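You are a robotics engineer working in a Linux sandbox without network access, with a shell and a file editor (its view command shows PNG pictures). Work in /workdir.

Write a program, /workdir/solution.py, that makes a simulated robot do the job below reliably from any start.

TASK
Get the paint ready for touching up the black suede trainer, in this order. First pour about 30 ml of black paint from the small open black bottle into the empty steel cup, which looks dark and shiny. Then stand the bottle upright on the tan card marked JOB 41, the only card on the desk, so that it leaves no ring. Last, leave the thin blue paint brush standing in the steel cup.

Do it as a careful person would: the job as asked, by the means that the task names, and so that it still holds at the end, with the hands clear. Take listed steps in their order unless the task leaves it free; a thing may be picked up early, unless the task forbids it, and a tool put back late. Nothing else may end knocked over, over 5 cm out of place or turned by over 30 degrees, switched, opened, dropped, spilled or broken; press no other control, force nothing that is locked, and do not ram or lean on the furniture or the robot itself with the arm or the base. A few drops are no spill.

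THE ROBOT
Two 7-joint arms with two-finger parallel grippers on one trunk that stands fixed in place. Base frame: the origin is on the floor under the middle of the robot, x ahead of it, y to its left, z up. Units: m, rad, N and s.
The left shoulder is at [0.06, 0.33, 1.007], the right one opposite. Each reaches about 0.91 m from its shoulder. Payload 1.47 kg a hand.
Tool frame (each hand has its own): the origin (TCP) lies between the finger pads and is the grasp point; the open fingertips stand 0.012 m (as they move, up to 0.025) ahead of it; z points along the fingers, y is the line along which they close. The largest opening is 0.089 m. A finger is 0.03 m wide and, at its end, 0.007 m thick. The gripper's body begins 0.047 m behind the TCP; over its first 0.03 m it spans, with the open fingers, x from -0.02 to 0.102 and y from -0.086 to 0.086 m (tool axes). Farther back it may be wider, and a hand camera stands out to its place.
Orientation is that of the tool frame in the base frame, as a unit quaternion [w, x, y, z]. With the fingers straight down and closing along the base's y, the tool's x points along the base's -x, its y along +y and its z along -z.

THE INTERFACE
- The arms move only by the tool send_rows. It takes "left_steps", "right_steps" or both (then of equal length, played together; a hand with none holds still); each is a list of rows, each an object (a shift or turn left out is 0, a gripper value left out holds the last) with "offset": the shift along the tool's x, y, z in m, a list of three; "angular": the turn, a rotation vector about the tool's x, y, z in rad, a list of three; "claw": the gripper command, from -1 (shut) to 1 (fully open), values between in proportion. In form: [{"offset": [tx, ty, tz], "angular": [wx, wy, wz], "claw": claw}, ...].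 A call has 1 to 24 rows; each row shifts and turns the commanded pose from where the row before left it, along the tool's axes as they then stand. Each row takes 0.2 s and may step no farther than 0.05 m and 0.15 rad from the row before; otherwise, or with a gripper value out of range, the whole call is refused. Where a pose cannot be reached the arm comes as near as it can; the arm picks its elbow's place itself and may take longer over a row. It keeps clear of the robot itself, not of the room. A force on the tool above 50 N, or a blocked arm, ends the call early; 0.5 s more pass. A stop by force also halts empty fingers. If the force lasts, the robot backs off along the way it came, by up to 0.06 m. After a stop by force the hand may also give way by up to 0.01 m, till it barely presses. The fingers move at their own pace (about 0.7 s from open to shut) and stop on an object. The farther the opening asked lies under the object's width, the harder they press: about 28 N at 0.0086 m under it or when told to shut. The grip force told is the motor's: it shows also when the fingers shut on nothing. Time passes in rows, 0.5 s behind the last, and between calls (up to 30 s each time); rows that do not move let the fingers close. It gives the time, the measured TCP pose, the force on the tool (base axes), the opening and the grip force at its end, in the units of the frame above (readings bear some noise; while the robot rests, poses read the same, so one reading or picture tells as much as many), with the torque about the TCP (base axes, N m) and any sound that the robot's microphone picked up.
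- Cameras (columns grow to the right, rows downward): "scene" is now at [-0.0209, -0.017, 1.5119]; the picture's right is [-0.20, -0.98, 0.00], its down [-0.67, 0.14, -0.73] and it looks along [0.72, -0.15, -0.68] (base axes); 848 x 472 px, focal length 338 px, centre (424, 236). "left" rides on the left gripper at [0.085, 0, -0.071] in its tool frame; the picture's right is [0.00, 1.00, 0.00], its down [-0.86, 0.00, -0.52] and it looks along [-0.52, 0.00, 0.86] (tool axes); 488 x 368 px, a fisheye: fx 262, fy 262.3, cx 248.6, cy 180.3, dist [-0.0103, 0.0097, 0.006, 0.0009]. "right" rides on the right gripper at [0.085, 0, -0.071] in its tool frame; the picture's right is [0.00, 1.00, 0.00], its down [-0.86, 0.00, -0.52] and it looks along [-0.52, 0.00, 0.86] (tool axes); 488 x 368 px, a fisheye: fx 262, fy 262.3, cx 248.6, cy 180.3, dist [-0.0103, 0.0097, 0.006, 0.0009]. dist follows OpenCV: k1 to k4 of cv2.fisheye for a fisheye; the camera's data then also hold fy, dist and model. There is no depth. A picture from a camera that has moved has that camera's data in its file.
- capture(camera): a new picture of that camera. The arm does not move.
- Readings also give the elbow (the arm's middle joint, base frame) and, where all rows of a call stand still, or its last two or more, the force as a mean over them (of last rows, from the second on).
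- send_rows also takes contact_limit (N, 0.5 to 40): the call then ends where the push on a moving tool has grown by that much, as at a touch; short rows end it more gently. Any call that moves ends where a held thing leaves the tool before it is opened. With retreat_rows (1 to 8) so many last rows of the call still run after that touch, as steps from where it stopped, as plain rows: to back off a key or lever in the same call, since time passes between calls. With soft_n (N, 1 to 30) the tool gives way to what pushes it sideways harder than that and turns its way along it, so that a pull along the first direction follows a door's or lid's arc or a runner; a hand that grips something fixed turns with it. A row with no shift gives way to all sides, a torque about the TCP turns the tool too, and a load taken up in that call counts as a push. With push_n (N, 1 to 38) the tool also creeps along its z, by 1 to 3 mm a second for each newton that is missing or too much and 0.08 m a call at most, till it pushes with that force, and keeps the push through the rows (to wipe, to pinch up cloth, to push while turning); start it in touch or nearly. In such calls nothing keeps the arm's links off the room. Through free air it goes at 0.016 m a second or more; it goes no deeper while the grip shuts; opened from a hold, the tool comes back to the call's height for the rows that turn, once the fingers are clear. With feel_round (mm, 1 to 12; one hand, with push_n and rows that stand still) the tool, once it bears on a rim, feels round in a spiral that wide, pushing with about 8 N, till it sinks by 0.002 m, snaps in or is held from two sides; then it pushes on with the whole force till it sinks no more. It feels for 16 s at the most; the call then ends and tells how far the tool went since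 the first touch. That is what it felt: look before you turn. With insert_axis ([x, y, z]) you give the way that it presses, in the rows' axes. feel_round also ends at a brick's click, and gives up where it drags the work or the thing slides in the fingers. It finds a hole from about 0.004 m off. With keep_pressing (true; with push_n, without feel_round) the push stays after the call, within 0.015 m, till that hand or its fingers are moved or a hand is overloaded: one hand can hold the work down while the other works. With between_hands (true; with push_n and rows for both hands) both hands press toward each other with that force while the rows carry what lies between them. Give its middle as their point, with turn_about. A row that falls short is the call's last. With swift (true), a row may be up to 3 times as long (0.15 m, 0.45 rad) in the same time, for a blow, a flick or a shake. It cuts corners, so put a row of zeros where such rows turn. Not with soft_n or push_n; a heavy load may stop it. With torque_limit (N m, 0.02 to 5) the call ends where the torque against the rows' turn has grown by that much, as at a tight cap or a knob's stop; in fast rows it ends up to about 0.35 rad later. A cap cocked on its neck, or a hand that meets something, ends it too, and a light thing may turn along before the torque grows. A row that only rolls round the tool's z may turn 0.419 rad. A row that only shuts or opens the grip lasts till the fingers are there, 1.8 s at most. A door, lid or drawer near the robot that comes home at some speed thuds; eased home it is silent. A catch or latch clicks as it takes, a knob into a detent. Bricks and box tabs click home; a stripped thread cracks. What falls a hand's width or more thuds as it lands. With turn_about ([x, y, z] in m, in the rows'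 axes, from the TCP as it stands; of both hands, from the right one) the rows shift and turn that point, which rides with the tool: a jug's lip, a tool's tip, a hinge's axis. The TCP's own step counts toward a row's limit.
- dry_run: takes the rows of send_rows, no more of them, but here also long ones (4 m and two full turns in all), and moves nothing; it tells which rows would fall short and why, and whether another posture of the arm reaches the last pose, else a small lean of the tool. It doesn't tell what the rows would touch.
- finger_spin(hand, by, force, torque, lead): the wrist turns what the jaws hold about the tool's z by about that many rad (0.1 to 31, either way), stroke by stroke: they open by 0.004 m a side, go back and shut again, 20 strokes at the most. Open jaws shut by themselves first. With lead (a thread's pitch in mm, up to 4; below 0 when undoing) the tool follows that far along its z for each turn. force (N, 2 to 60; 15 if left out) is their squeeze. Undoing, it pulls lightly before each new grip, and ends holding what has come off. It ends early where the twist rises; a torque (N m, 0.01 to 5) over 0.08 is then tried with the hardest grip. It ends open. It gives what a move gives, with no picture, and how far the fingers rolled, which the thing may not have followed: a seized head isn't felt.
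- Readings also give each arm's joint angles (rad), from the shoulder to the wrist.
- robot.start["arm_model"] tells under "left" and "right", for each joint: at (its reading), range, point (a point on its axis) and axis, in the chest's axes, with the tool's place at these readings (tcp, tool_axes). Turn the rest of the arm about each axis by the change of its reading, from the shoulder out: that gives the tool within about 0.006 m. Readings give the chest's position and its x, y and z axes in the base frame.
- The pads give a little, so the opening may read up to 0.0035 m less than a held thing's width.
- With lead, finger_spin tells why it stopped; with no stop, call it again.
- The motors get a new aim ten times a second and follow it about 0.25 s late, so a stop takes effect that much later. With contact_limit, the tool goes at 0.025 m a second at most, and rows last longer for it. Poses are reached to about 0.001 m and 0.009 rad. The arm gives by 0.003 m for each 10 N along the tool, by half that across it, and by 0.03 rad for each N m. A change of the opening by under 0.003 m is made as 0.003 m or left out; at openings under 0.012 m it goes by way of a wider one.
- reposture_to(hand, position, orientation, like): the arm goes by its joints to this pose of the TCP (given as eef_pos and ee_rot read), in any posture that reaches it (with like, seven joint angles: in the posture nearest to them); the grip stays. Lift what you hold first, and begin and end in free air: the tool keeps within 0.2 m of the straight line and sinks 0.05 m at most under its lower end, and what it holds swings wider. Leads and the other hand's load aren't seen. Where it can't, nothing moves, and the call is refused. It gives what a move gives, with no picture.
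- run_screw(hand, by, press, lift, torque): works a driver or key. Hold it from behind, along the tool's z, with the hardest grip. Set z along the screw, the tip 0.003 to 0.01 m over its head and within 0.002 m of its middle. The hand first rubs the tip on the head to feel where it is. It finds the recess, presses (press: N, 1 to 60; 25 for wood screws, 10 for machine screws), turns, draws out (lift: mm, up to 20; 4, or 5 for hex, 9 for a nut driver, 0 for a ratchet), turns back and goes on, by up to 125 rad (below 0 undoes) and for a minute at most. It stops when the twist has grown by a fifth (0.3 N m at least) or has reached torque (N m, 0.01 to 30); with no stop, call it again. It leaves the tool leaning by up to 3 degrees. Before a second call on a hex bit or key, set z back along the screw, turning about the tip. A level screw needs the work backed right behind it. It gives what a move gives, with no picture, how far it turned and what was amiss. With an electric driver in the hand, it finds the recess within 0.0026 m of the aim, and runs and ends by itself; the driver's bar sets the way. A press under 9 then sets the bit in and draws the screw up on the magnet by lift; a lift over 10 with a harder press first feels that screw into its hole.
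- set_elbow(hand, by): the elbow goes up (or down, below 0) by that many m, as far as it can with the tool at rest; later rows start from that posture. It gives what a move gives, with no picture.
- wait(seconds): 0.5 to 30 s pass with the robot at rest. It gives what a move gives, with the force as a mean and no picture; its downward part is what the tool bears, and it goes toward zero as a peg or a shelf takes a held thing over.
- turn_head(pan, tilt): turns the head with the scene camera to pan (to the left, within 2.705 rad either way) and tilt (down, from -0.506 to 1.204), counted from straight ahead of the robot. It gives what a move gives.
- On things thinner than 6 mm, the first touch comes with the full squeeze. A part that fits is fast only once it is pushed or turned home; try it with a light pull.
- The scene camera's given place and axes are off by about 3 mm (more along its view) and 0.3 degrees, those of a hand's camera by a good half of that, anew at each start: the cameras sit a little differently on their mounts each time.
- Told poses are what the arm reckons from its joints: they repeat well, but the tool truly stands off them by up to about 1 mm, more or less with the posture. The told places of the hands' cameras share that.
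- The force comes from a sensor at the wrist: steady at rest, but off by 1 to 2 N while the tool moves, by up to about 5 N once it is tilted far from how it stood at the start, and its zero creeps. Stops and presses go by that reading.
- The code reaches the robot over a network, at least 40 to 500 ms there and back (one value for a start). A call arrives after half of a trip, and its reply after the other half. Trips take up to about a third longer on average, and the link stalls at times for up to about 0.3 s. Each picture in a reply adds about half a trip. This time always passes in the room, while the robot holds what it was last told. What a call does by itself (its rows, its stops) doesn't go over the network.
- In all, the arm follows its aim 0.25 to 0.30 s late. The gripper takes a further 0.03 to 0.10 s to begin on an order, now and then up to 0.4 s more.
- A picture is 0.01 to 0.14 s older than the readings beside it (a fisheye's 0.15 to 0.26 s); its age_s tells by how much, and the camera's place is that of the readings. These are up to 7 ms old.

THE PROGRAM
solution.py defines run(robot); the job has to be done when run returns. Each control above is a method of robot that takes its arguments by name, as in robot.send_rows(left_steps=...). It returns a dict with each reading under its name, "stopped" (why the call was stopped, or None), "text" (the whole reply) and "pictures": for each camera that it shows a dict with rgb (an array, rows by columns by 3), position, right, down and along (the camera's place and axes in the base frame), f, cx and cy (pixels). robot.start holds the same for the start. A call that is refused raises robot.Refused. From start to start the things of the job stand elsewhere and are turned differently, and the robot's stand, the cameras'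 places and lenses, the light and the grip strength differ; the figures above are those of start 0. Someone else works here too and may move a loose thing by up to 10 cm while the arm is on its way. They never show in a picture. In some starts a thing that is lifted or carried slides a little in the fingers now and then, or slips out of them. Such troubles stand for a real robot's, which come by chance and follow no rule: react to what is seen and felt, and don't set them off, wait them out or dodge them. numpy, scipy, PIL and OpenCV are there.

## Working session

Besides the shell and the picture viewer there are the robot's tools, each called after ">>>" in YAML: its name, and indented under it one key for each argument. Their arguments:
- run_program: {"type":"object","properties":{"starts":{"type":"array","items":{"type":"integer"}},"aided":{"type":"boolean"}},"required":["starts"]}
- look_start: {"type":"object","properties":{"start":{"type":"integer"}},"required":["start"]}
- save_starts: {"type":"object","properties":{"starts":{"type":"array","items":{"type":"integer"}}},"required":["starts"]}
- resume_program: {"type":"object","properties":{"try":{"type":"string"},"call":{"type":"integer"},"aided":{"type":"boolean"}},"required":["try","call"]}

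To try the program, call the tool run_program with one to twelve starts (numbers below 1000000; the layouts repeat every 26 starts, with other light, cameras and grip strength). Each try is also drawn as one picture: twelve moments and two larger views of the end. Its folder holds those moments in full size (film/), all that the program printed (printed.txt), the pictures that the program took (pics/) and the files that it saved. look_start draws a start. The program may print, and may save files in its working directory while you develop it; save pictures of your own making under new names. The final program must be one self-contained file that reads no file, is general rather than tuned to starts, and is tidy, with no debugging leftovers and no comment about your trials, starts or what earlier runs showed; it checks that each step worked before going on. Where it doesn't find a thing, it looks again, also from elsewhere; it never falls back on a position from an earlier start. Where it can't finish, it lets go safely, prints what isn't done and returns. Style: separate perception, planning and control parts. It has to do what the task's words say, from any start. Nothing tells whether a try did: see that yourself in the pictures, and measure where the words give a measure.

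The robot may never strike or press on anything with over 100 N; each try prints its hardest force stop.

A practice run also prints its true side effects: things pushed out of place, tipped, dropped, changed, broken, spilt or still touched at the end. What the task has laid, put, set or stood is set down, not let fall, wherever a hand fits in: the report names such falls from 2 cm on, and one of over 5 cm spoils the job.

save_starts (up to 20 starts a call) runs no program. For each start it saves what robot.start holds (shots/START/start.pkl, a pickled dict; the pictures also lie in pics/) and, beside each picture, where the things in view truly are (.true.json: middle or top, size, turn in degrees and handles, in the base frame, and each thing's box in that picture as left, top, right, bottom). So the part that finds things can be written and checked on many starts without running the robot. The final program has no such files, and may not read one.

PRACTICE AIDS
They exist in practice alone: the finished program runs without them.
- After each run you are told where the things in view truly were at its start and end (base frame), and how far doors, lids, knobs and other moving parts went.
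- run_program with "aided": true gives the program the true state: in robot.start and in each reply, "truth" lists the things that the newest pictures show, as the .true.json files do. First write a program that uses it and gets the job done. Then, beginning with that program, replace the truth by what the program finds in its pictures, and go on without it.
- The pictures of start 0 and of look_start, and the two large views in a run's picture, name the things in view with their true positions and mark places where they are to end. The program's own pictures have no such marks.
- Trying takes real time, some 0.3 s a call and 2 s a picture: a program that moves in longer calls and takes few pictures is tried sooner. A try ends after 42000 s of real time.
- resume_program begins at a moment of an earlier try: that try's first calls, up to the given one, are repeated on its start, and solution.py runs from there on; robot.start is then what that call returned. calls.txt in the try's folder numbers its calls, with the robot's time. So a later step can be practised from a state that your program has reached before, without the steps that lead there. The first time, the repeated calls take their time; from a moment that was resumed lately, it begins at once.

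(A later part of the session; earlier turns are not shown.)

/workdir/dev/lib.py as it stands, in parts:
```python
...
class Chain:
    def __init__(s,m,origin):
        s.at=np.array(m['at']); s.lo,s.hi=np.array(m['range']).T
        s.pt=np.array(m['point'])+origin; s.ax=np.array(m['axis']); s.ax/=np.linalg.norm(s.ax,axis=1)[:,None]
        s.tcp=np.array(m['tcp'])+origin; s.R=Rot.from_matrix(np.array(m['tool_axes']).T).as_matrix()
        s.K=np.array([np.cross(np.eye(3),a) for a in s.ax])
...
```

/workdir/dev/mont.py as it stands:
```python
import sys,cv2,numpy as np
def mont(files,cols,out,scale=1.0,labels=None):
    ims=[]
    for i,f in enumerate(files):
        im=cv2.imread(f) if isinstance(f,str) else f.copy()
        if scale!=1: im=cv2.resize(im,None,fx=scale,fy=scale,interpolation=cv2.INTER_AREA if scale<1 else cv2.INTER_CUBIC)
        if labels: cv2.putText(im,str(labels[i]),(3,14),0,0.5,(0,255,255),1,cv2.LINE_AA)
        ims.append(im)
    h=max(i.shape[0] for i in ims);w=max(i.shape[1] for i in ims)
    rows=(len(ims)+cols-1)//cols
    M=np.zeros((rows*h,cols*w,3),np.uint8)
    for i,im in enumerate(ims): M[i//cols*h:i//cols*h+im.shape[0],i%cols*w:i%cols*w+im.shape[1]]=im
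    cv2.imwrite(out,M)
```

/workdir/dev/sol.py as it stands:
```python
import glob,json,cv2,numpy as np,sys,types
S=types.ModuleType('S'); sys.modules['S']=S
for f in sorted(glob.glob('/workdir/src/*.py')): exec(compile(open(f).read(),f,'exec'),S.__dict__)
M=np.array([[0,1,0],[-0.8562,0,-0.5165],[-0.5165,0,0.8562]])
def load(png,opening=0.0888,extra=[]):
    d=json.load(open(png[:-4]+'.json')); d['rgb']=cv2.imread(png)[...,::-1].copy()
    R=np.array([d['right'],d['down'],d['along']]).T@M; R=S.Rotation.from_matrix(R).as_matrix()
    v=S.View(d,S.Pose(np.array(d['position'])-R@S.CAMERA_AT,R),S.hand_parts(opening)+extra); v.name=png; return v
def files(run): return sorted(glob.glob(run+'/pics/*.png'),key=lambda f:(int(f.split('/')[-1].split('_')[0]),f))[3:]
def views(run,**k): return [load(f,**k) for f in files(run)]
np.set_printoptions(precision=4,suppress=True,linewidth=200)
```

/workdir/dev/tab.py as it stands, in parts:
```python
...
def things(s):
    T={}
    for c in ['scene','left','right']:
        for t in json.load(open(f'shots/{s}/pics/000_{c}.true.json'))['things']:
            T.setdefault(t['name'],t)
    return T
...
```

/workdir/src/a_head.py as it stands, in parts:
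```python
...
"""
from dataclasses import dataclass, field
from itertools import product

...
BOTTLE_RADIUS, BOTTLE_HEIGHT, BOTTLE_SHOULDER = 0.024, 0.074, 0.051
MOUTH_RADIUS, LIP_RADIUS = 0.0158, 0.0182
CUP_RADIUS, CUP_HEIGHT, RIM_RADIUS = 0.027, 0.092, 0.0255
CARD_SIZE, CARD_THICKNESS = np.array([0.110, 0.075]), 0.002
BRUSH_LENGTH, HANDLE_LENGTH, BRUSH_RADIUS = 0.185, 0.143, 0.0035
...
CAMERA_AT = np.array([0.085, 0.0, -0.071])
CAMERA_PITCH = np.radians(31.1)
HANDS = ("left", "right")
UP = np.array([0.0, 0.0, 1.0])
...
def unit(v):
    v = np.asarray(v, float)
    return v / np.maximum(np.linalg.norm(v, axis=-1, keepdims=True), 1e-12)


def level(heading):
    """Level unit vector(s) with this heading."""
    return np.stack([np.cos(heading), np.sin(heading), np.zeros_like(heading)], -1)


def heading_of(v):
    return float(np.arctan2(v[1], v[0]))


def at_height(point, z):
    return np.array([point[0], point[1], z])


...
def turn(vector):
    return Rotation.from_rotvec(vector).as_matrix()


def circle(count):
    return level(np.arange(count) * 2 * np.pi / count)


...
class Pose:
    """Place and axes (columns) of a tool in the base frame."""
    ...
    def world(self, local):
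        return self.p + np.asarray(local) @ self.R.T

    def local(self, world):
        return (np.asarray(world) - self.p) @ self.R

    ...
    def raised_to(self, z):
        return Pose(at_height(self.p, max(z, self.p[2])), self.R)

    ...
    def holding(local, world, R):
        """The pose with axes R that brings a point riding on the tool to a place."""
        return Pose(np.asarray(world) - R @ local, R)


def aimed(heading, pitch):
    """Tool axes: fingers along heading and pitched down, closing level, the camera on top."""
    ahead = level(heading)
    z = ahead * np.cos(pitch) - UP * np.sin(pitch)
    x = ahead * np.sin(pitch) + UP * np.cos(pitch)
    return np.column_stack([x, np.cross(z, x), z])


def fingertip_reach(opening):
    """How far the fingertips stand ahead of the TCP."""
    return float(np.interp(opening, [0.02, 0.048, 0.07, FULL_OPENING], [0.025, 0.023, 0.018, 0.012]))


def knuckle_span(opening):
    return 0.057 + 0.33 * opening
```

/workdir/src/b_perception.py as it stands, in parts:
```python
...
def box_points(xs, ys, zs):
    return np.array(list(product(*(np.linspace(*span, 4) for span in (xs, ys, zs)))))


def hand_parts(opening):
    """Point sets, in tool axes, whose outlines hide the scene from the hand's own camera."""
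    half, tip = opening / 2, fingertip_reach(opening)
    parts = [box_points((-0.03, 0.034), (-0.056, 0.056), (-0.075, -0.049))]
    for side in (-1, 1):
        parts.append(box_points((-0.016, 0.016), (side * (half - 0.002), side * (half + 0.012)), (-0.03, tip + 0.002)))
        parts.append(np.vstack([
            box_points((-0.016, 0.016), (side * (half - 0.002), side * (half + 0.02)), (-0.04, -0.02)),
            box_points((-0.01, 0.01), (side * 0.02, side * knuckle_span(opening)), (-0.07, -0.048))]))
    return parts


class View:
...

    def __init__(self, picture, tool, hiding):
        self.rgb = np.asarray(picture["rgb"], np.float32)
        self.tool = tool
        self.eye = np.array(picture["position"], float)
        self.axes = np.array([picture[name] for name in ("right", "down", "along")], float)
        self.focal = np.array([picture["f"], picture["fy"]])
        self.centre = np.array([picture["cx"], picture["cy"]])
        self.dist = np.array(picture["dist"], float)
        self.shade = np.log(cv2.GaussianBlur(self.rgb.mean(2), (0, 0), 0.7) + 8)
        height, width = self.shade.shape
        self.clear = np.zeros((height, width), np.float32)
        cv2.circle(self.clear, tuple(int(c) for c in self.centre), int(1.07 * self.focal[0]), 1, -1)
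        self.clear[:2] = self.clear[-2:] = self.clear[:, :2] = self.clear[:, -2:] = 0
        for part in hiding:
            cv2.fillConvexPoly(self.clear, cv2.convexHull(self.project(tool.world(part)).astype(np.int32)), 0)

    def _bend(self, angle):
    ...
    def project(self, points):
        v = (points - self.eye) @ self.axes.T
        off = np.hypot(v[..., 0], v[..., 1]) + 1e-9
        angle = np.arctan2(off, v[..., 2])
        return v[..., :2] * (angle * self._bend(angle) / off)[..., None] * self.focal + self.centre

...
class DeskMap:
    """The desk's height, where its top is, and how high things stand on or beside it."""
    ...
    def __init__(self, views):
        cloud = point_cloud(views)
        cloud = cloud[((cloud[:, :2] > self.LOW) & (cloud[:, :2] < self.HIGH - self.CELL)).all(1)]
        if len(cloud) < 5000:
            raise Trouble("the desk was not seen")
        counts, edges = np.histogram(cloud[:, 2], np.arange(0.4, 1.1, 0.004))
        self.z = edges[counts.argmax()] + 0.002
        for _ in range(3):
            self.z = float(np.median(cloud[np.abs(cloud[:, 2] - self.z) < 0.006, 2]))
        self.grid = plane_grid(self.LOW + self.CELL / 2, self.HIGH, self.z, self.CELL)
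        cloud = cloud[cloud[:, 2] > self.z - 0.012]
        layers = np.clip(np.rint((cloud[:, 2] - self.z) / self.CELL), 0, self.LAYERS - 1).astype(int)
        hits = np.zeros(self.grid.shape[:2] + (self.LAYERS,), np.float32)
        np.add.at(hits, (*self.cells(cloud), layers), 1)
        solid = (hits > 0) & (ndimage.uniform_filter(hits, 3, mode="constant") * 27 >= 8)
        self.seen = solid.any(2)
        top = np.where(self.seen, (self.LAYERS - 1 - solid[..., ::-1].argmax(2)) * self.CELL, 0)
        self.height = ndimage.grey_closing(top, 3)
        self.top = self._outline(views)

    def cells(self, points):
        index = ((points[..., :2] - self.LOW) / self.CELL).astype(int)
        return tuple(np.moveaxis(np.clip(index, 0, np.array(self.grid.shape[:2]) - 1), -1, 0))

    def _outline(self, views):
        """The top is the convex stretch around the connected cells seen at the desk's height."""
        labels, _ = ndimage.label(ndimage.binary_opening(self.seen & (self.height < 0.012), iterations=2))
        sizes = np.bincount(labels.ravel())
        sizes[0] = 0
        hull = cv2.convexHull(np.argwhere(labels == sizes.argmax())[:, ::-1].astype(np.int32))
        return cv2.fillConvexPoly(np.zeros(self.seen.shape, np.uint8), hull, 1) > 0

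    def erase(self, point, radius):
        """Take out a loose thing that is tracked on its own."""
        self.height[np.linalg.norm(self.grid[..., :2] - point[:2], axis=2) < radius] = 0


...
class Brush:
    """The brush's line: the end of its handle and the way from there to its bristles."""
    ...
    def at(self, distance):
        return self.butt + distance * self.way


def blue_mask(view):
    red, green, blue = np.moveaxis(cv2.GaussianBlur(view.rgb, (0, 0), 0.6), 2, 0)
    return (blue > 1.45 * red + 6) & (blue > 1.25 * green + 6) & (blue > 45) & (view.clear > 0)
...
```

View /workdir/dev/m.png

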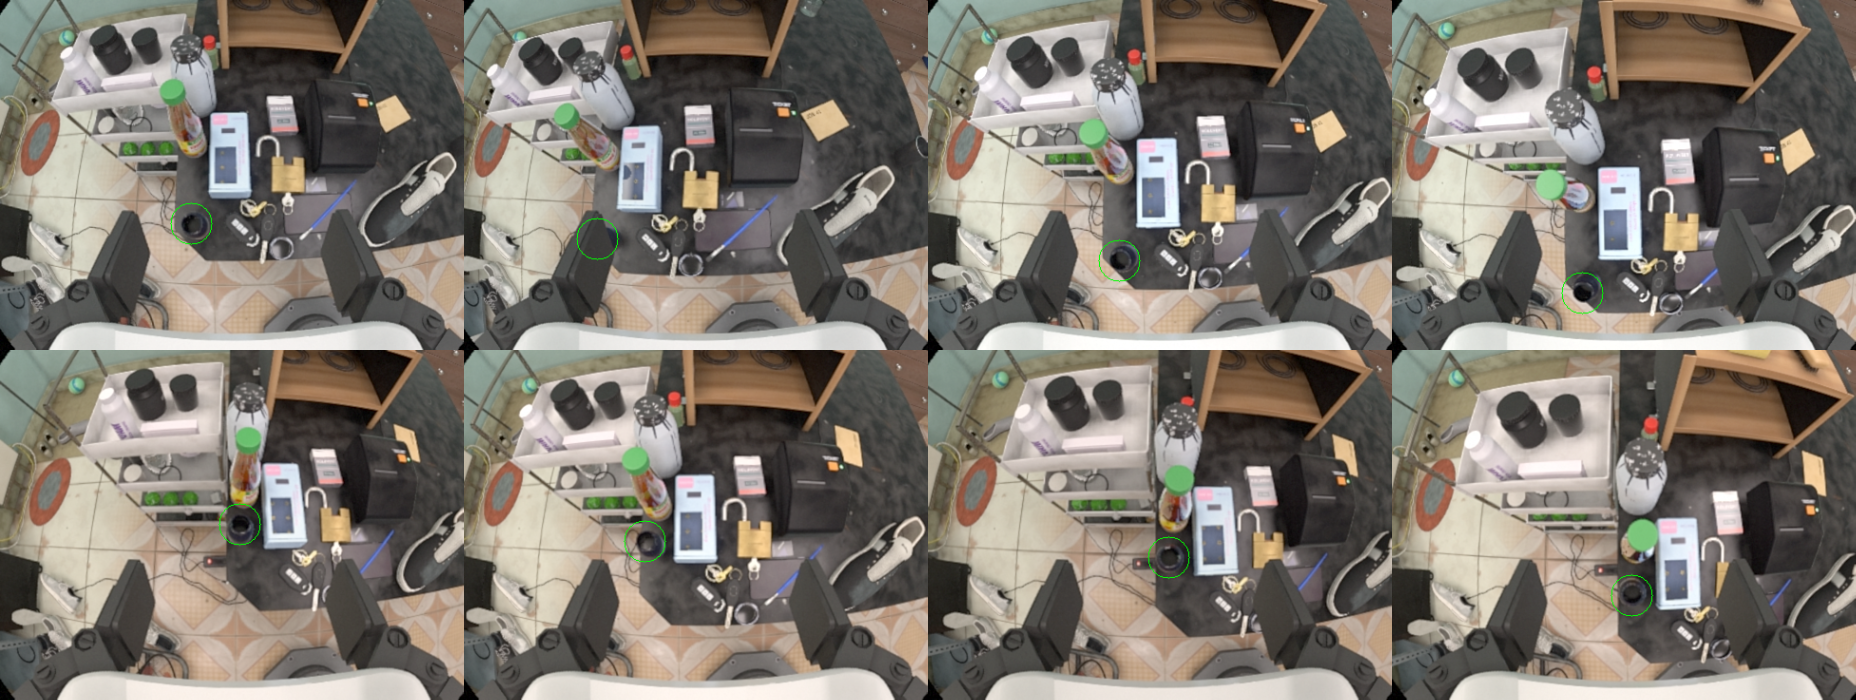

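```bash
cd /workdir && cat > src/c_planning.py <<'E'
# ======================================================================================
# Planning
# ======================================================================================

CARRY_HEIGHT, LOOK_HEIGHT, TRANSIT_HEIGHT = 0.20, 0.12, 0.30
BOTTLE_OPENING, BRUSH_OPENING = 0.070, 0.022
POUR_TILTS = np.radians(np.arange(0, 101, 5.0))


class Chain:
    """An arm's joints. The methods take batches of postures or poses."""

    def __init__(self, model, chest):
        self.at = np.array(model["at"])
        self.low, self.high = np.array(model["range"]).T
        self.points = np.array(model["point"]) + chest
        self.axes = unit(model["axis"])
        self.tool = Pose(np.array(model["tcp"]) + chest, Rotation.from_matrix(np.transpose(model["tool_axes"])).as_matrix())
        self.shoulder = self.points[0]

    def forward(self, q):
        """The tool's place and axes, and a point and the axis of each joint."""
        R, shift = np.tile(np.eye(3), (len(q), 1, 1)), np.zeros((len(q), 3))
        points, axes = np.zeros((2, len(q), 7, 3))
        for j, (point, axis) in enumerate(zip(self.points, self.axes)):
            points[:, j], axes[:, j] = R @ point + shift, R @ axis
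            R = R @ turn((q[:, j, None] - self.at[j]) * axis)
            shift = points[:, j] - R @ point
        return R @ self.tool.p + shift, R @ self.tool.R, points, axes

    def approach(self, p, R, q, rounds):
        """Least joint motion toward the poses, as the arm itself goes: joints, miss, joint points."""
        for _ in range(rounds):
            at, axes_now, points, axes = self.forward(q)
            error = np.hstack([p - at, 0.3 * Rotation.from_matrix(R @ axes_now.swapaxes(1, 2)).as_rotvec()])
            moves = np.concatenate([np.cross(axes, at[:, None] - points), 0.3 * axes], 2)
            step = (moves @ np.linalg.solve(moves.swapaxes(1, 2) @ moves + 4e-4 * np.eye(6), error[..., None]))[..., 0]
            step /= np.maximum(1, np.abs(step).max(1, keepdims=True) / 0.3)
            q = np.clip(q + step, self.low + 0.05, self.high - 0.05)
        return q, np.linalg.norm(error, axis=1), points

    def easy_posture(self, p, R):
        """Joints with the elbow up and the wrist little twisted."""
        q = np.tile([0.0, 0.0, 0.0, 1.8, 0.0, 0.8, 0.0], (len(p), 1))
        q[:, 0] = np.arctan2(*(p - self.shoulder).T[1::-1]) * self.axes[0, 2]
        return self.approach(p, R, q, 50)[0]

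    def facing(self, point):
        return heading_of(point - self.shoulder)


def hand_spheres(opening):
    """Spheres (x, y, z, radius in tool axes) that fill the hand."""
    half, tip, span = opening / 2, fingertip_reach(opening), knuckle_span(opening)
    spheres = [(0.092, 0, -0.083, 0.025), (0.06, 0, -0.108, 0.018), (-0.04, 0, -0.1, 0.025), (0, 0, -0.19, 0.045)]
    spheres += product((-0.008, 0.013), (-0.033, 0, 0.033), (-0.067, -0.1, -0.14), [0.022])
    for side in (-1, 1):
        spheres += product((-0.01, 0, 0.01), [side * (half + 0.004)], tip - np.array([0.005, 0.018, 0.032]), [0.005])
        spheres += [(0, side * (half + 0.012), -0.024, 0.014), (0, side * (span - 0.012), -0.052, 0.013)]
    return np.array(spheres, float)


def bottle_spheres(bottle):
    """Spheres that fill the bottle; the pose is that of its foot."""
    rings = [(0.004, BOTTLE_RADIUS), (0.026, BOTTLE_RADIUS), (BOTTLE_SHOULDER, BOTTLE_RADIUS), (BOTTLE_HEIGHT - 0.004, LIP_RADIUS)]
    centres = bottle.world(np.vstack([(radius - 0.004) * circle(12) + height * UP for height, radius in rings]))
    return np.column_stack([centres, np.full(len(centres), 0.004)])


class Room:
    """Distances to what stands on the desk, to the things tracked as cylinders and to the trunk."""
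    LOWEST = 0.025

    def __init__(self, desk):
        self.desk = desk
        self.standing = {"trunk": (np.array([0.0, 0.0, desk.z]), 0.14, 1.0)}
        self.distances = None

    def track(self, name, foot, radius, height):
        self.standing[name] = (foot, radius, height)
        if self.desk.erase(foot, radius + 0.012):
            self.distances = None

    def distance(self, points, ignoring):
        desk = self.desk
        if self.distances is None:
            heights = np.arange(desk.LAYERS) * desk.CELL
            solid = (desk.height[..., None] >= heights) & (desk.height[..., None] >= self.LOWEST)
            self.distances = (ndimage.distance_transform_edt(~solid) * desk.CELL).astype(np.float32)
        above = points[..., 2] - desk.z
        layers = np.clip(np.rint(above / desk.CELL), 0, desk.LAYERS - 1).astype(int)
        nearest = self.distances[(*desk.cells(points), layers)] + np.maximum(above - desk.LAYERS * desk.CELL, 0)
        for name, (foot, radius, height) in self.standing.items():
            if name not in ignoring:
                aside = np.linalg.norm(points[..., :2] - foot[:2], axis=-1) - radius
                nearest = np.minimum(nearest, np.hypot(np.maximum(aside, 0), np.maximum(above - height, 0)))
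        return nearest


@dataclass
class Option:
    """One way to do a step: the tool's waypoints, what speaks against it, and how it was rated."""
    poses: list
    cost: float = 0.0
    detail: object = None
    score: float = -np.inf


def fill_in(paths):
    """Places and axes along paths with equally many waypoints, indexed by step and path."""
    p = np.array([[pose.p for pose in path] for path in paths]).swapaxes(0, 1)
    R = np.array([[pose.R for pose in path] for path in paths]).swapaxes(0, 1)
    places, axes = [p[0]], [R[0]]
    for k in range(len(p) - 1):
        shift, twist = p[k + 1] - p[k], Rotation.from_matrix(R[k].swapaxes(1, 2) @ R[k + 1]).as_rotvec()
        steps = int(max(np.linalg.norm(shift, axis=1).max() / 0.02, np.linalg.norm(twist, axis=1).max() / 0.1)) + 1
        for share in np.arange(1, steps + 1) / steps:
            places.append(p[k] + share * shift)
            axes.append(R[k] @ turn(share * twist))
    return np.array(places), np.array(axes)


def ranked(options, chain, room, spheres, start=None, ignoring=()):
    """The options that the arm can follow without touching anything, the best first.

    start is the tool's pose with the joints; without it the arm begins in an easy posture."""
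    places, axes = fill_in([[start[0]] + option.poses if start else option.poses for option in options])
    q = np.tile(start[1], (len(options), 1)) if start else chain.easy_posture(places[0], axes[0])
    radii = np.append(spheres[:, 3], [0.06] * 4)
    bulky = radii > 0.01
    miss, free, clear = [], [], []
    for p, R in zip(places, axes):
        q, error, joints = chain.approach(p, R, q, 4)
        forearm = joints[:, 3, None] + np.linspace(0.4, 1, 4)[:, None] * (joints[:, 4] - joints[:, 3])[:, None]
        centres = np.hstack([p[:, None] + spheres[:, :3] @ R.swapaxes(1, 2), forearm])
        over_desk = (centres[..., 2] - radii)[:, bulky].min(1) - room.desk.z - 0.008
        clear.append(np.minimum((room.distance(centres, ignoring) - radii).min(1), over_desk))
        free.append(np.minimum(q - chain.low, chain.high - q).min(1))
        miss.append(error)
    miss, free, clear = np.max(miss, 0), np.min(free[1:], 0), np.min(clear[1:], 0)
    for option, score in zip(options, 3 * np.minimum(clear / 0.025, 1) + 2 * np.minimum(free / 0.5, 1)):
        option.score = score - option.cost
    usable = (miss < 0.002) & (free > 0.08) & (clear > -0.003)
    return sorted((option for option, ok in zip(options, usable) if ok), key=lambda option: -option.score)


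def fan(chain, point, widest, step=15):
    """Headings about the line from the shoulder to a point, each with the cost of its slant."""
    return [(chain.facing(point) + np.radians(off), 0.4 * (off / 60) ** 2) for off in range(-widest, widest + 1, step)]


def survey_poses(side, sweep):
    """A zigzag of camera places over one half of the space in front; later sweeps lie elsewhere."""
    poses = []
    for step in range(9):
        R = aimed(0.0, np.radians(58 - step - 4 * sweep))
        eye = [0.36 + 0.05 * step, side * (0.24 + 0.11 * (step % 2) + (0, 0.1, -0.06)[sweep]) + 0.04, 1.18 + 0.01 * sweep]
        poses.append(Pose.holding(CAMERA_AT, eye, R))
    return poses


def rest_pose(side):
    return Pose(np.array([0.38, 0.45 * side, 1.1]), aimed(0.2 * side, np.radians(60)))


def look_options(chain, point, desk, height=CARRY_HEIGHT):
    """Poses from which the hand's camera looks down on a point."""
    options = []
    for (heading, cost), pitch, short in product(fan(chain, point, 30, 30), (25, 40, 55), (0.0, 0.07, 0.14)):
        pose = Pose(at_height(point - short * level(heading), desk.z + height), aimed(heading, np.radians(pitch)))
        options.append(Option([pose.raised_to(desk.z + TRANSIT_HEIGHT), pose], cost + 8 * short + abs(pitch - 50) / 40))
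    return options


# ---- The bottle ----

def in_hand(pitch, height):
    """The pose of the bottle's foot in the tool's axes, for a grip at this pitch and height."""
    R = aimed(0.0, pitch).T
    return Pose(-height * R @ UP, R)


def bottle_at(held, foot, heading):
    """The tool's pose that stands the held bottle upright there, the fingers along heading."""
    axis = held.R[:, 2]
    ahead = unit(UP - axis * axis[2])
    R = np.column_stack([level(heading), np.cross(UP, level(heading)), UP]) @ np.array([ahead, np.cross(axis, ahead), axis])
    return Pose.holding(held.p, foot, R)


def bottle_pick_options(chain, foot, pitch_costs, height):
    """Straight down on the bottle from above; the last waypoint is the grip."""
    options = []
    for (heading, cost), (pitch, pitch_cost) in product(fan(chain, foot, 75), pitch_costs.items()):
        grip = Pose(foot + height * UP, aimed(heading, pitch))
        options.append(Option([grip.raised_to(foot[2] + TRANSIT_HEIGHT), grip], cost + pitch_cost))
    return options


def bottle_stand_options(chain, held, foot):
    options = []
    for heading, cost in fan(chain, foot, 60):
        down = bottle_at(held, foot, heading)
        options.append(Option([down.raised_to(foot[2] + CARRY_HEIGHT), down], cost))
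    return options


def free_spots(room, chains, avoiding):
    """Bare places well inside the desk's top that these arms reach with ease, the best first."""
    desk = room.desk
    spots = desk.grid[ndimage.distance_transform_edt(desk.top) * desk.CELL > 0.045]
    rough = ndimage.uniform_filter(desk.height, 13)[desk.cells(spots)]
    clear = room.distance(spots, ignoring=["bottle"])
    for point, radius in avoiding:
        clear = np.minimum(clear, np.linalg.norm(spots - point, axis=1) - radius)
    merit = np.minimum(clear, 0.085) - 2 * np.maximum(rough - 0.004, 0)
    for chain in chains:
        reach = np.linalg.norm(spots[:, :2] - chain.shoulder[:2], axis=1)
        merit -= 0.01 * reach + 0.4 * np.maximum(reach - 0.7, 0) + 0.4 * np.maximum(0.38 - reach, 0)
    merit[clear < BOTTLE_RADIUS + 0.008] = -np.inf
    while np.isfinite(merit).any():
        best = spots[merit.argmax()]
        merit[np.linalg.norm(spots - best, axis=1) < 0.03] = -np.inf
        yield best


class Pour:
    """Tipping the held bottle over the cup, with the lip as low as the hand and the bottle allow."""
    MARGIN, SHORT = 0.009, 0.003

    def __init__(self, held, cup, heading, toward):
        self.held, self.cup, self.heading, self.toward = held, cup, heading, toward
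        self.upright = bottle_at(held, cup, heading).R
        self.lip = held.p + self.upright.T @ (BOTTLE_HEIGHT * UP + LIP_RADIUS * level(toward))
        spheres = np.vstack([hand_spheres(2 * BOTTLE_RADIUS), bottle_spheres(held)])
        around = (spheres[:, :3] - self.lip) @ self._axes(POUR_TILTS[:, None]).swapaxes(1, 2) - self.SHORT * level(toward)
        reach = spheres[:, 3] + self.MARGIN
        aside = np.maximum(np.linalg.norm(around[..., :2], axis=2) - CUP_RADIUS, 0)
        needed = np.where(aside < reach, np.sqrt(np.maximum(reach ** 2 - aside ** 2, 0)) - around[..., 2], 0)
        self.rises = ndimage.maximum_filter1d(needed.max(1), 3)

    def _axes(self, tilt):
        return turn(tilt * np.cross(UP, level(self.toward))) @ self.upright

    def at(self, tilt):
        rise = CUP_HEIGHT + np.interp(tilt, POUR_TILTS, self.rises)
        return Pose.holding(self.lip, self.cup + rise * UP - self.SHORT * level(self.toward), self._axes(tilt))

    def between(self, first, last):
        return [self.at(tilt) for tilt in np.linspace(first, last, int(abs(last - first) / 0.04) + 2)]


def pour_options(chain, held, cup):
    options = []
    for (heading, cost), aside in product(fan(chain, cup, 90), np.radians(range(-90, 91, 15))):
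        pour = Pour(held, cup, heading, heading + aside)
        poses = [pour.at(0.0).raised_to(cup[2] + CARRY_HEIGHT)] + [pour.at(tilt) for tilt in POUR_TILTS[::2]]
        fall = pour.rises[POUR_TILTS > np.radians(62)].mean()
        options.append(Option(poses, 0.5 * cost + 50 * max(fall - 0.015, 0) + 0.3 * abs(aside), pour))
    return options


# ---- The brush ----

BRUSH_GRIP, BRUSH_LEAN = 0.065, np.radians(14)


def brush_grip(brush, side, lean):
    """The tool's pose with the fingertips about the handle; the camera is at the bristles' end if side is 1."""
    R = aimed(heading_of(side * brush.way), np.pi / 2 - lean)
    return Pose.holding((fingertip_reach(0.0) - 0.003) * UP, brush.at(BRUSH_GRIP), R)


def brush_in_cup(held, cup, heading):
    """Waypoints that lower the held brush, bristles first, into the cup, leaning away from the hand."""
    ahead = level(heading)
    down = -np.cos(BRUSH_LEAN) * UP - np.sin(BRUSH_LEAN) * ahead
    along = unit(UP - held.way * held.way[2])
    forward = unit(ahead - down * (ahead @ down))
    R = np.column_stack([down, forward, np.cross(down, forward)]) @ np.array([held.way, along, np.cross(held.way, along)])
    tips = [cup + (CUP_HEIGHT + 0.05) * UP, cup + (CUP_HEIGHT - 0.01) * UP - 0.003 * ahead, cup + CUP_FLOOR * UP - 0.009 * ahead]
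    return [Pose.holding(held.at(BRUSH_LENGTH), tip, R) for tip in tips]


def brush_drop_options(chain, held, cup):
    return [Option(brush_in_cup(held, cup, heading), cost) for heading, cost in fan(chain, cup, 90)]


def brush_options(chain, brush, cup):
    """From above the brush down to its grip, up again and on into the cup."""
    options = []
    for side, lean in product((-1, 1), np.radians([-16, -8, 0, 8, 16])):
        grip = brush_grip(brush, side, lean)
        above = grip.raised_to(cup[2] + TRANSIT_HEIGHT)
        for drop in brush_drop_options(chain, brush.seen_from(grip), cup):
            options.append(Option([above, grip, above] + drop.poses, drop.cost + 3 * abs(lean), (side, lean)))
    return options
E
python3 - <<'E'
import re
p='/workdir/src/a_head.py'; s=open(p).read()
s=s.replace("CUP_RADIUS, CUP_HEIGHT, RIM_RADIUS = 0.027, 0.092, 0.0255","CUP_RADIUS, CUP_HEIGHT, CUP_FLOOR, RIM_RADIUS = 0.027, 0.092, 0.005, 0.0255")
s=s.replace("from dataclasses import dataclass, field\nfrom itertools import product","from copy import copy\nfrom dataclasses import dataclass\nfrom itertools import islice, product")
s=s.replace('HANDS = ("left", "right")','SIDES = {"left": 1, "right": -1}')
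open(p,'w').write(s)
p='/workdir/src/b_perception.py'; s=open(p).read()
s=s.replace('''def hand_parts(opening):
    """Point sets, in tool axes, whose outlines hide the scene from the hand's own camera."""
    half, tip = opening / 2, fingertip_reach(opening)
    parts = [box_points((-0.03, 0.034), (-0.056, 0.056), (-0.075, -0.049))]
''','''HOUSING = box_points((-0.03, 0.034), (-0.056, 0.056), (-0.075, -0.049))


def finger_parts(opening):
    """Point sets, in tool axes, whose outlines hide the scene from the hand's own camera."""
    half, tip = opening / 2, fingertip_reach(opening)
    parts = []
''')
s=s.replace("def __init__(self, picture, tool, hiding):","def __init__(self, picture, tool):")
s=s.replace('''        for part in hiding:
            cv2.fillConvexPoly(self.clear, cv2.convexHull(self.project(tool.world(part)).astype(np.int32)), 0)
''','''        self.clear = self.without([HOUSING]).clear

    def without(self, parts):
        """The same view with the outlines of these point sets (tool axes) taken as hidden."""
        view = copy(self)
        view.clear = self.clear.copy()
        for part in parts:
            cv2.fillConvexPoly(view.clear, cv2.convexHull(self.project(self.tool.world(part)).astype(np.int32)), 0)
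        return view
''')
s=s.replace("self.top = self._outline(views)","self.top = self._outline()").replace("def _outline(self, views):","def _outline(self):")
s=s.replace('''        """Take out a loose thing that is tracked on its own."""
        self.height[np.linalg.norm(self.grid[..., :2] - point[:2], axis=2) < radius] = 0
''','''        """Take out a loose thing that is tracked on its own; tells whether anything stood there."""
        within = np.linalg.norm(self.grid[..., :2] - point[:2], axis=2) < radius
        stood = self.height[within].any()
        self.height[within] = 0
        return stood
''')
s=s.replace('''        return self.butt + distance * self.way
''','''        return self.butt + distance * self.way

    def seen_from(self, tool):
        return Brush(tool.local(self.butt), self.way @ tool.R)
''')
open(p,'w').write(s)
p='/workdir/dev/sol.py'; s=open(p).read()
s=s.replace("S.Pose(np.array(d['position'])-R@S.CAMERA_AT,R),S.hand_parts(opening)+extra); v.name=png","S.Pose(np.array(d['position'])-R@S.CAMERA_AT,R))\n    if opening is not None: v=v.without(S.finger_parts(opening)+extra)\n    v.name=png")
open(p,'w').write(s)
E
cat > dev/fake.py <<'E'
"a map for any saved start, made from a surveyed one moved into that start's desk frame"
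from sol import *; from tab import things; import pickle
def frame(T):
    b=T['paint brush']; a=np.radians(b['yaw']-131); R=np.array([[np.cos(a),-np.sin(a)],[np.sin(a),np.cos(a)]]); return R,np.array(b['centre'][:2])-R@[0.558,0.117]
def fake(s,src=20):
    D=S.DeskMap.__new__(S.DeskMap); D.__dict__=pickle.load(open(f'dev/desk{src}.pkl','rb')); T0=things(src); T=things(s)
    for n in ['black paint bottle','steel cup']: D.erase(np.array(T0[n]['centre']),0.04)
    R0,t0=frame(T0); R,t=frame(T); d=(D.grid[...,:2]-t)@R; c=D.cells(d@R0.T+t0)
    D.height=D.height[c]; D.seen=D.seen[c]; D.top=(d[...,0]>0.445)&(d[...,1]>-0.52)&(d[...,1]<0.0); D.z=0.7; D.grid[...,2]=0.7
    st=pickle.load(open(f'shots/{s}/start.pkl','rb')); C={h:S.Chain(st['arm_model'][h],np.array(st['chest position'])) for h in S.SIDES}
    P={k:S.at_height(T[n]['centre'],0.7) for k,n in dict(bottle='black paint bottle',cup='steel cup',card='job board').items()}
    b=T['paint brush']; w=S.level(np.radians(b['yaw'])); P['brush']=S.Brush(np.array(b['centre'])-0.0925*w,w)
    room=S.Room(D); room.track('cup',P['cup'],0.027,0.092); room.track('bottle',P['bottle'],0.024,0.074)
    return D,room,C,P
E
cat > dev/t10.py <<'E'
import sys,time; sys.path.insert(0,'dev')
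from fake import *
d=lambda a:int(round(np.degrees(a)))
for s in range(int(sys.argv[1]),26,2):
    t=time.time(); D,room,C,P=fake(s); out=f"{s} cup{P['cup'][:2]} "
    def start(h):
        r=S.rest_pose(S.SIDES[h]); return r,C[h].easy_posture(r.p[None],r.R[None])[0]
    o=S.ranked(S.bottle_pick_options(C['left'],P['bottle'],{np.radians(p):abs(p-50)/30 for p in (30,40,50,60)},0.046),C['left'],room,S.hand_spheres(0.07),start('left'),['bottle'])
    R=o[0].poses[-1].R; out+=f"pick {o[0].score:.1f} p{d(np.arcsin(-R[2,2]))} |"
    sp=next(S.free_spots(room,C.values(),[(P['card'],0.06)])); out+=f" spot{sp[:2].round(2)} |"
    for p in (25,35,45):
        held=S.in_hand(np.radians(p),0.04); sph=np.vstack([S.hand_spheres(0.048),S.bottle_spheres(held)])
        o=S.ranked(S.pour_options(C['right'],held,P['cup']),C['right'],room,sph,None,['bottle','cup'])
        c=S.ranked(S.bottle_stand_options(C['right'],held,P['card']),C['right'],room,sph,None,['bottle'])
        out+=f" p{p}:"+(f"{o[0].score:.1f} h{d(o[0].detail.heading-C['right'].facing(P['cup']))} a{d(o[0].detail.toward-o[0].detail.heading)} f{o[0].detail.rises[15]*1000:.0f}" if o else 'NONE')+(f" c{c[0].score:.1f}" if c else ' cNONE')
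    for h in C:
        o=S.ranked(S.brush_options(C[h],P['brush'],P['cup']),C[h],room,S.hand_spheres(0.022),start(h),['bottle'])
        out+=f" | {h[0]} "+(f"{o[0].score:.1f} s{o[0].detail[0]} l{d(o[0].detail[1])}" if o else 'NONE')
    print(out,f'{time.time()-t:.0f}s',flush=True)
E
export OMP_NUM_THREADS=1; python3 dev/t10.py 0 > /tmp/a.txt 2>&1 & python3 dev/t10.py 1 > /tmp/b.txt 2>&1; wait; sort -n /tmp/a.txt /tmp/b.txt
```

```text
0 cup[ 0.73  -0.335] pick 4.5 p50 | spot[ 0.49 -0.19] | p25:4.5 h-30 a-15 f29 c3.5 p35:4.5 h-45 a-15 f25 c4.9 p45:4.5 h-60 a-15 f22 c4.9 | l NONE | r 3.7 s1 l0 3s
1 cup[ 0.388 -0.273] pick 5.0 p50 | spot[ 0.4  -0.16] | p25:3.8 h60 a0 f23 c3.5 p35:4.1 h75 a0 f23 c4.8 p45:4.3 h-75 a15 f22 c4.8 | l 3.8 s1 l0 | r NONE 3s
2 cup[ 0.506 -0.225] pick 4.9 p50 | spot[ 0.3  -0.04] | p25:4.3 h45 a0 f23 c3.3 p35:4.7 h-45 a0 f23 c4.9 p45:4.7 h-30 a0 f23 c5.0 | l 3.8 s1 l0 | r NONE 3s
3 cup[ 0.686 -0.335] pick 4.1 p40 | spot[ 0.49 -0.23] | p25:4.7 h45 a0 f23 c2.6 p35:4.6 h60 a0 f23 c4.0 p45:4.6 h45 a15 f22 c4.8 | l NONE | r 3.7 s1 l0 3s
4 cup[ 0.557 -0.474] pick 2.5 p50 | spot[ 0.49 -0.23] | p25:4.6 h-60 a0 f23 c3.5 p35:4.7 h-30 a0 f23 c4.9 p45:4.8 h-15 a0 f23 c4.9 | l NONE | r 3.7 s1 l0 3s
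5 cup[ 0.582 -0.33 ] pick 4.8 p50 | spot[ 0.49 -0.23] | p25:4.5 h75 a0 f23 c3.0 p35:4.4 h-60 a-15 f25 c3.7 p45:4.5 h-60 a-15 f22 c3.8 | l 3.8 s-1 l0 | r 3.7 s-1 l0 2s
6 cup[ 0.551 -0.327] pick 4.8 p50 | spot[ 0.49 -0.14] | p25:4.5 h30 a0 f23 cNONE p35:4.7 h30 a0 f23 cNONE p45:4.7 h30 a0 f23 cNONE | l 3.8 s-1 l0 | r NONE 2s
7 cup[ 0.509 -0.343] pick 4.5 p50 | spot[ 0.49 -0.19] | p25:4.2 h-45 a0 f23 c3.3 p35:4.7 h-45 a0 f23 c4.8 p45:4.7 h-30 a0 f23 c4.9 | l 3.8 s-1 l0 | r 3.6 s1 l0 3s
8 cup[ 0.667 -0.444] pick 4.9 p50 | spot[ 0.49 -0.23] | p25:4.7 h-45 a0 f23 c2.6 p35:4.6 h-60 a0 f23 c4.6 p45:4.6 h-45 a-15 f22 c4.6 | l NONE | r 3.7 s1 l0 3s
9 cup[ 0.729 -0.302] pick 4.8 p50 | spot[ 0.49 -0.19] | p25:4.5 h-30 a-15 f29 c2.5 p35:4.5 h-45 a-15 f25 c2.8 p45:4.5 h-60 a-15 f22 c3.4 | l NONE | r 3.7 s1 l0 3s
10 cup[ 0.725 -0.4  ] pick 4.8 p50 | spot[ 0.49 -0.19] | p25:4.5 h-30 a-15 f29 c3.3 p35:4.5 h-45 a-15 f25 c4.8 p45:4.5 h-60 a-15 f22 c4.9 | l NONE | r 3.7 s1 l0 3s
11 cup[ 0.613 -0.294] pick 3.3 p40 | spot[ 0.49 -0.19] | p25:4.7 h45 a0 f23 c3.5 p35:4.7 h30 a0 f23 c4.8 p45:4.7 h15 a15 f22 c4.9 | l 3.8 s-1 l0 | r 3.6 s-1 l0 2s
12 cup[ 0.625 -0.433] pick 4.6 p50 | spot[ 0.49 -0.19] | p25:4.8 h0 a0 f23 c3.5 p35:4.7 h30 a0 f23 c4.9 p45:4.7 h-45 a0 f23 c5.0 | l NONE | r 3.7 s1 l0 2s
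13 cup[ 0.455 -0.21 ] pick 5.0 p50 | spot[ 0.34 -0.07] | p25:4.0 h60 a0 f23 c3.5 p35:4.6 h-60 a0 f23 c5.0 p45:4.6 h-60 a0 f23 c5.0 | l NONE | r NONE 2s
14 cup[ 0.541 -0.33 ] pick 2.9 p50 | spot[ 0.49 -0.19] | p25:4.4 h45 a0 f23 c3.5 p35:4.7 h30 a0 f23 c4.9 p45:4.7 h30 a0 f23 c5.0 | l 3.8 s-1 l0 | r 3.7 s1 l0 2s
15 cup[ 0.665 -0.359] pick 1.6 p60 | spot[ 0.49 -0.23] | p25:4.7 h-45 a0 f23 c2.3 p35:4.6 h-60 a0 f23 c3.2 p45:4.6 h-30 a-15 f22 c4.9 | l NONE | r 3.7 s1 l0 2s
16 cup[ 0.679 -0.411] pick 4.8 p50 | spot[ 0.49 -0.19] | p25:4.7 h-45 a0 f23 c3.5 p35:4.6 h-60 a0 f23 c4.9 p45:4.6 h-45 a-15 f22 c4.9 | l NONE | r 3.7 s1 l0 2s
17 cup[ 0.568 -0.254] pick 3.3 p50 | spot[ 0.43 -0.22] | p25:4.5 h60 a0 f23 c3.5 p35:4.7 h-30 a0 f23 c5.0 p45:4.8 h-15 a0 f23 c5.0 | l 3.3 s-1 l0 | r NONE 2s
18 cup[ 0.642 -0.381] pick 4.9 p50 | spot[ 0.49 -0.23] | p25:4.8 h0 a0 f23 c3.3 p35:4.7 h-45 a0 f23 c4.9 p45:4.6 h-30 a-15 f22 c4.9 | l NONE | r 3.6 s1 l0 2s
19 cup[ 0.555 -0.348] pick 4.8 p50 | spot[ 0.49 -0.19] | p25:4.5 h30 a0 f23 c3.3 p35:4.7 h30 a0 f23 c3.6 p45:4.7 h30 a0 f23 c3.9 | l 3.7 s-1 l0 | r 3.7 s1 l0 2s
20 cup[ 0.527 -0.364] pick 4.8 p50 | spot[ 0.49 -0.23] | p25:4.3 h45 a0 f23 cNONE p35:4.7 h30 a0 f23 c2.3 p45:4.7 h30 a0 f23 c4.4 | l 3.8 s-1 l0 | r 3.7 s1 l0 2s
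21 cup[ 0.64  -0.389] pick 4.9 p50 | spot[ 0.49 -0.23] | p25:4.8 h0 a0 f23 c3.5 p35:4.7 h-45 a0 f23 c4.9 p45:4.6 h-30 a-15 f22 c4.9 | l NONE | r 3.6 s1 l0 2s
22 cup[ 0.706 -0.277] pick 4.5 p50 | spot[ 0.49 -0.14] | p25:4.6 h-60 a0 f23 c2.7 p35:4.5 h-45 a-15 f25 c4.8 p45:4.6 h-45 a-15 f22 c4.9 | l 3.1 s-1 l0 | r NONE 2s
23 cup[ 0.274 -0.153] pick 2.3 p50 | spot[ 0.4  -0.16] | p25:3.6 h75 a-15 f29 c3.5 p35:3.6 h75 a-15 f25 c5.0 p45:3.7 h90 a-30 f34 c5.0 | l 3.7 s1 l0 | r NONE 2s
24 cup[ 0.504 -0.484] pick 4.8 p50 | spot[ 0.49 -0.23] | p25:4.3 h-45 a0 f23 c3.5 p35:4.7 h-30 a0 f23 c4.9 p45:4.7 h-30 a0 f23 c4.9 | l NONE | r 3.7 s1 l0 2s
25 cup[ 0.691 -0.417] pick 4.8 p50 | spot[ 0.49 -0.23] | p25:4.6 h-60 a0 f23 c1.7 p35:4.5 h-30 a-15 f25 c3.1 p45:4.6 h-45 a-15 f22 c3.4 | l NONE | r 3.7 s1 l0 2s
```

```bash
cd /workdir && cat > dev/why.py <<'E'
from fake import *
import re
src=open('/workdir/src/c_planning.py').read(); src=src[src.index('def ranked'):src.index('def fan')].replace('def ranked','def why')
src=src[:src.index('    miss, free, clear = np.max')]+'    return np.array(miss),np.array(free),np.array(clear)\n'
exec(src,S.__dict__)
def why(o,*a,n=6):
    m,f,c=S.why(o,*a); k=np.argsort(m.max(0)*300-np.minimum(f[1:].min(0),0.1)*5-np.minimum(c[1:].min(0),0.005)*30)[:n]
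    for i in k: print('   ',i,o[i].detail,'miss',m[:,i].max().round(4),m[:,i].argmax(),'free',f[:,i].min().round(2),f[:,i].argmin(),'clear',c[:,i].min().round(4),c[:,i].argmin(),'of',len(m))
E
cat > dev/t11.py <<'E'
import sys; sys.path.insert(0,'dev')
from why import *
for s in [6,20,9]:
  D,room,C,P=fake(s); print(s,P['card'],P['cup'])
  for p in (35,45,55):
    held=S.in_hand(np.radians(p),0.04); sph=np.vstack([S.hand_spheres(0.048),S.bottle_spheres(held)]); print(p)
    why(S.bottle_stand_options(C['right'],held,P['card']),C['right'],room,sph,None,['bottle'],n=3)
for s in [13,6]:
  D,room,C,P=fake(s)
  for h in C:
    r=S.rest_pose(S.SIDES[h]); st=r,C[h].easy_posture(r.p[None],r.R[None])[0]; print(s,h,st[1])
    why(S.brush_options(C[h],P['brush'],P['cup']),C[h],room,S.hand_spheres(0.022),st,['bottle'],n=4)
E
python3 dev/t11.py
```

```text
6 [ 0.874 -0.053  0.7  ] [ 0.551 -0.327  0.7  ]
35
    3 None miss 0.0001 8 free 0.5 8 clear -0.0243 8 of 9
    5 None miss 0.0001 8 free 0.5 8 clear -0.025 8 of 9
    4 None miss 0.0001 8 free 0.53 8 clear -0.042 8 of 9
45
    4 None miss 0.0006 8 free 0.5 8 clear -0.005 8 of 9
    3 None miss 0.003 8 free 0.45 8 clear 0.0075 8 of 9
    5 None miss 0.003 8 free 0.45 8 clear 0.0065 8 of 9
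55
    4 None miss 0.0177 8 free 0.33 7 clear 0.035 8 of 9
    3 None miss 0.0205 8 free 0.31 7 clear 0.0377 8 of 9
    5 None miss 0.0205 8 free 0.31 6 clear 0.0377 8 of 9
20 [ 0.883 -0.111  0.7  ] [ 0.527 -0.364  0.7  ]
35
    6 None miss 0.0003 8 free 0.49 8 clear 0.0036 8 of 9
    3 None miss 0.0 8 free 0.56 8 clear -0.0066 8 of 9
    5 None miss 0.0 8 free 0.56 8 clear -0.009 8 of 9
45
    4 None miss 0.0 8 free 0.61 8 clear 0.0116 8 of 9
    5 None miss 0.0001 8 free 0.57 8 clear 0.017 8 of 9
    3 None miss 0.0001 8 free 0.57 8 clear 0.02 8 of 9
55
    4 None miss 0.0076 8 free 0.45 8 clear 0.0205 8 of 9
    5 None miss 0.011 8 free 0.44 8 clear 0.025 6 of 9
    3 None miss 0.011 8 free 0.44 8 clear 0.0264 8 of 9
9 [ 0.774 -0.16   0.7  ] [ 0.729 -0.302  0.7  ]
35
    0 None miss 0.0 8 free 0.89 8 clear 0.0104 8 of 9
    6 None miss 0.0 7 free 0.8 8 clear 0.003 8 of 9
    7 None miss 0.0 8 free 0.95 8 clear -0.0003 8 of 9
45
    7 None miss 0.0 8 free 1.02 8 clear 0.0061 8 of 9
    6 None miss 0.0 4 free 1.01 8 clear 0.0088 8 of 9
    0 None miss 0.0 8 free 0.93 8 clear 0.0147 8 of 9
55
    5 None miss 0.0 8 free 1.09 8 clear 0.007 8 of 9
    6 None miss 0.0 8 free 1.07 8 clear 0.0144 8 of 9
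    1 None miss 0.0 8 free 1.03 8 clear 0.0144 8 of 9
13 left [-0.3467 -0.8892 -0.0511  2.555   0.0667  0.9608 -0.2131]
    69 (1, np.float64(-0.2792526803190927)) miss 0.0158 23 free 0.45 25 clear -0.0072 87 of 88
    70 (1, np.float64(-0.2792526803190927)) miss 0.0158 23 free 0.45 79 clear -0.0072 87 of 88
    66 (1, np.float64(-0.2792526803190927)) miss 0.0158 23 free 0.45 25 clear -0.0072 87 of 88
    67 (1, np.float64(-0.2792526803190927)) miss 0.0158 23 free 0.45 25 clear -0.0072 87 of 88
13 right [-0.3469 -0.8894 -0.0512  2.5556  0.0665  0.9607 -0.2136]
    119 (1, np.float64(0.2792526803190927)) miss 0.1262 68 free 0.46 79 clear 0.0168 107 of 108
    118 (1, np.float64(0.2792526803190927)) miss 0.1262 68 free 0.47 80 clear 0.0168 107 of 108
    120 (1, np.float64(0.2792526803190927)) miss 0.1262 68 free 0.47 78 clear 0.0168 107 of 108
    117 (1, np.float64(0.2792526803190927)) miss 0.1262 68 free 0.46 82 clear 0.0168 107 of 108
6 left [-0.3463 -0.8891 -0.051   2.5556  0.0665  0.9602 -0.2126]
    18 (-1, np.float64(-0.13962634015954636)) miss 0.0 22 free 0.6 0 clear 0.0117 36 of 84
    17 (-1, np.float64(-0.13962634015954636)) miss 0.0 22 free 0.6 83 clear 0.0117 36 of 84
    21 (-1, np.float64(-0.13962634015954636)) miss 0.0 75 free 0.6 0 clear 0.0117 36 of 84
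    19 (-1, np.float64(-0.13962634015954636)) miss 0.0 70 free 0.6 0 clear 0.0117 36 of 84
6 right [-0.3469 -0.888  -0.0512  2.5546  0.0666  0.9602 -0.2134]
    0 (-1, np.float64(-0.2792526803190927)) miss 0.0156 60 free 0.45 31 clear 0.0019 46 of 95
    1 (-1, np.float64(-0.2792526803190927)) miss 0.0156 60 free 0.45 31 clear 0.0019 46 of 95
    2 (-1, np.float64(-0.2792526803190927)) miss 0.0156 60 free 0.45 31 clear 0.0019 46 of 95
    3 (-1, np.float64(-0.2792526803190927)) miss 0.0156 60 free 0.45 31 clear 0.0019 46 of 95
```

```bash
cd /workdir && cat > dev/t12.py <<'E'
import sys; sys.path.insert(0,'dev')
from why import *
for s in range(26):
  D,room,C,P=fake(s); b=P['brush']; out=f'{s} {b.at(0.065)[:2]} {np.degrees(S.heading_of(b.way)):.0f} '
  for h in C:
    g=S.brush_grip(b,1,0); w=g.world([0,0,-0.258]); out+=f" {h} wrist {np.linalg.norm(w-C[h].shoulder):.3f} rel {np.degrees(S.heading_of(b.way)-C[h].facing(g.p)):.0f} cup {S.gap(P['cup'],C[h].shoulder):.2f}"
  print(out)
c=C['left']; q=np.zeros((60,7)); q[:,3]=np.linspace(-0.05,1.2,60); P_=c.forward(q)[2]; r=np.linalg.norm(P_[:,4]-P_[:,0],axis=1); print(np.c_[q[:,3],r][::4].T)
print(np.linalg.norm(P_[0,5]-P_[0,4]),np.linalg.norm(P_[0,6]-P_[0,4]))
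V=views('runs/007_start4')[-2:]+views('runs/007_start13')[-2:]
from mont import mont
mont([(255*(v.rgb[...,::-1]/255)**0.7).astype(np.uint8) for v in V],2,'dev/m.png',1.6)
E
python3 dev/t12.py
```

```text
0 [0.576  0.0962] 131  left wrist 0.567 rel 155 cup 0.94 right wrist 0.669 rel 91 cup 0.67
1 [0.6871 0.1556] 86  left wrist 0.651 rel 102 cup 0.69 right wrist 0.793 rel 48 cup 0.33
2 [0.6871 0.2266] 86  left wrist 0.636 rel 95 cup 0.71 right wrist 0.839 rel 44 cup 0.46
3 [0.576  0.0462] 131  left wrist 0.589 rel 160 cup 0.91 right wrist 0.639 rel 95 cup 0.63
4 [0.576  0.0462] 131  left wrist 0.589 rel 160 cup 0.94 right wrist 0.639 rel 95 cup 0.52
5 [0.576  0.0462] 131  left wrist 0.589 rel 160 cup 0.84 right wrist 0.639 rel 95 cup 0.52
6 [0.576  0.1462] 131  left wrist 0.548 rel 151 cup 0.82 right wrist 0.702 rel 88 cup 0.49
7 [0.576  0.0962] 131  left wrist 0.567 rel 155 cup 0.81 right wrist 0.669 rel 91 cup 0.45
8 [0.576  0.0462] 131  left wrist 0.589 rel 160 cup 0.98 right wrist 0.639 rel 95 cup 0.62
9 [0.576  0.0962] 131  left wrist 0.567 rel 155 cup 0.92 right wrist 0.670 rel 91 cup 0.67
10 [0.576  0.0962] 131  left wrist 0.567 rel 155 cup 0.99 right wrist 0.669 rel 91 cup 0.67
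11 [0.576  0.0962] 131  left wrist 0.567 rel 155 cup 0.83 right wrist 0.669 rel 91 cup 0.55
12 [0.576  0.0962] 131  left wrist 0.567 rel 155 cup 0.95 right wrist 0.669 rel 91 cup 0.57
13 [0.7581 0.2256] 86  left wrist 0.706 rel 95 cup 0.67 right wrist 0.892 rel 47 cup 0.41
14 [0.576  0.0962] 131  left wrist 0.567 rel 155 cup 0.82 right wrist 0.669 rel 91 cup 0.48
15 [0.576  0.0462] 131  left wrist 0.589 rel 160 cup 0.92 right wrist 0.639 rel 95 cup 0.61
16 [0.576  0.0962] 131  left wrist 0.566 rel 155 cup 0.97 right wrist 0.669 rel 91 cup 0.62
17 [0.6871 0.0846] 86  left wrist 0.673 rel 107 cup 0.77 right wrist 0.752 rel 53 cup 0.51
18 [0.576  0.0462] 131  left wrist 0.589 rel 160 cup 0.92 right wrist 0.639 rel 95 cup 0.58
19 [0.576  0.0962] 131  left wrist 0.567 rel 155 cup 0.84 right wrist 0.670 rel 91 cup 0.50
20 [0.576  0.0462] 131  left wrist 0.589 rel 160 cup 0.84 right wrist 0.639 rel 95 cup 0.47
21 [0.576  0.0462] 131  left wrist 0.589 rel 160 cup 0.92 right wrist 0.639 rel 95 cup 0.58
22 [0.576  0.1462] 131  left wrist 0.548 rel 151 cup 0.89 right wrist 0.702 rel 88 cup 0.65
23 [0.6871 0.1556] 86  left wrist 0.651 rel 102 cup 0.53 right wrist 0.793 rel 48 cup 0.28
24 [0.576  0.0462] 131  left wrist 0.589 rel 160 cup 0.93 right wrist 0.639 rel 95 cup 0.47
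25 [0.576  0.0462] 131  left wrist 0.589 rel 160 cup 0.98 right wrist 0.639 rel 95 cup 0.64
[[-0.05    0.0347  0.1195  0.2042  0.289   0.3737  0.4585  0.5432  0.628   0.7127  0.7975  0.8822  0.9669  1.0517  1.1364]
 [ 0.6326  0.6381  0.6425  0.6457  0.6478  0.6487  0.6485  0.6471  0.6446  0.6409  0.6361  0.6301  0.6231  0.6149  0.6056]]
0.0 0.12324483762008077
```

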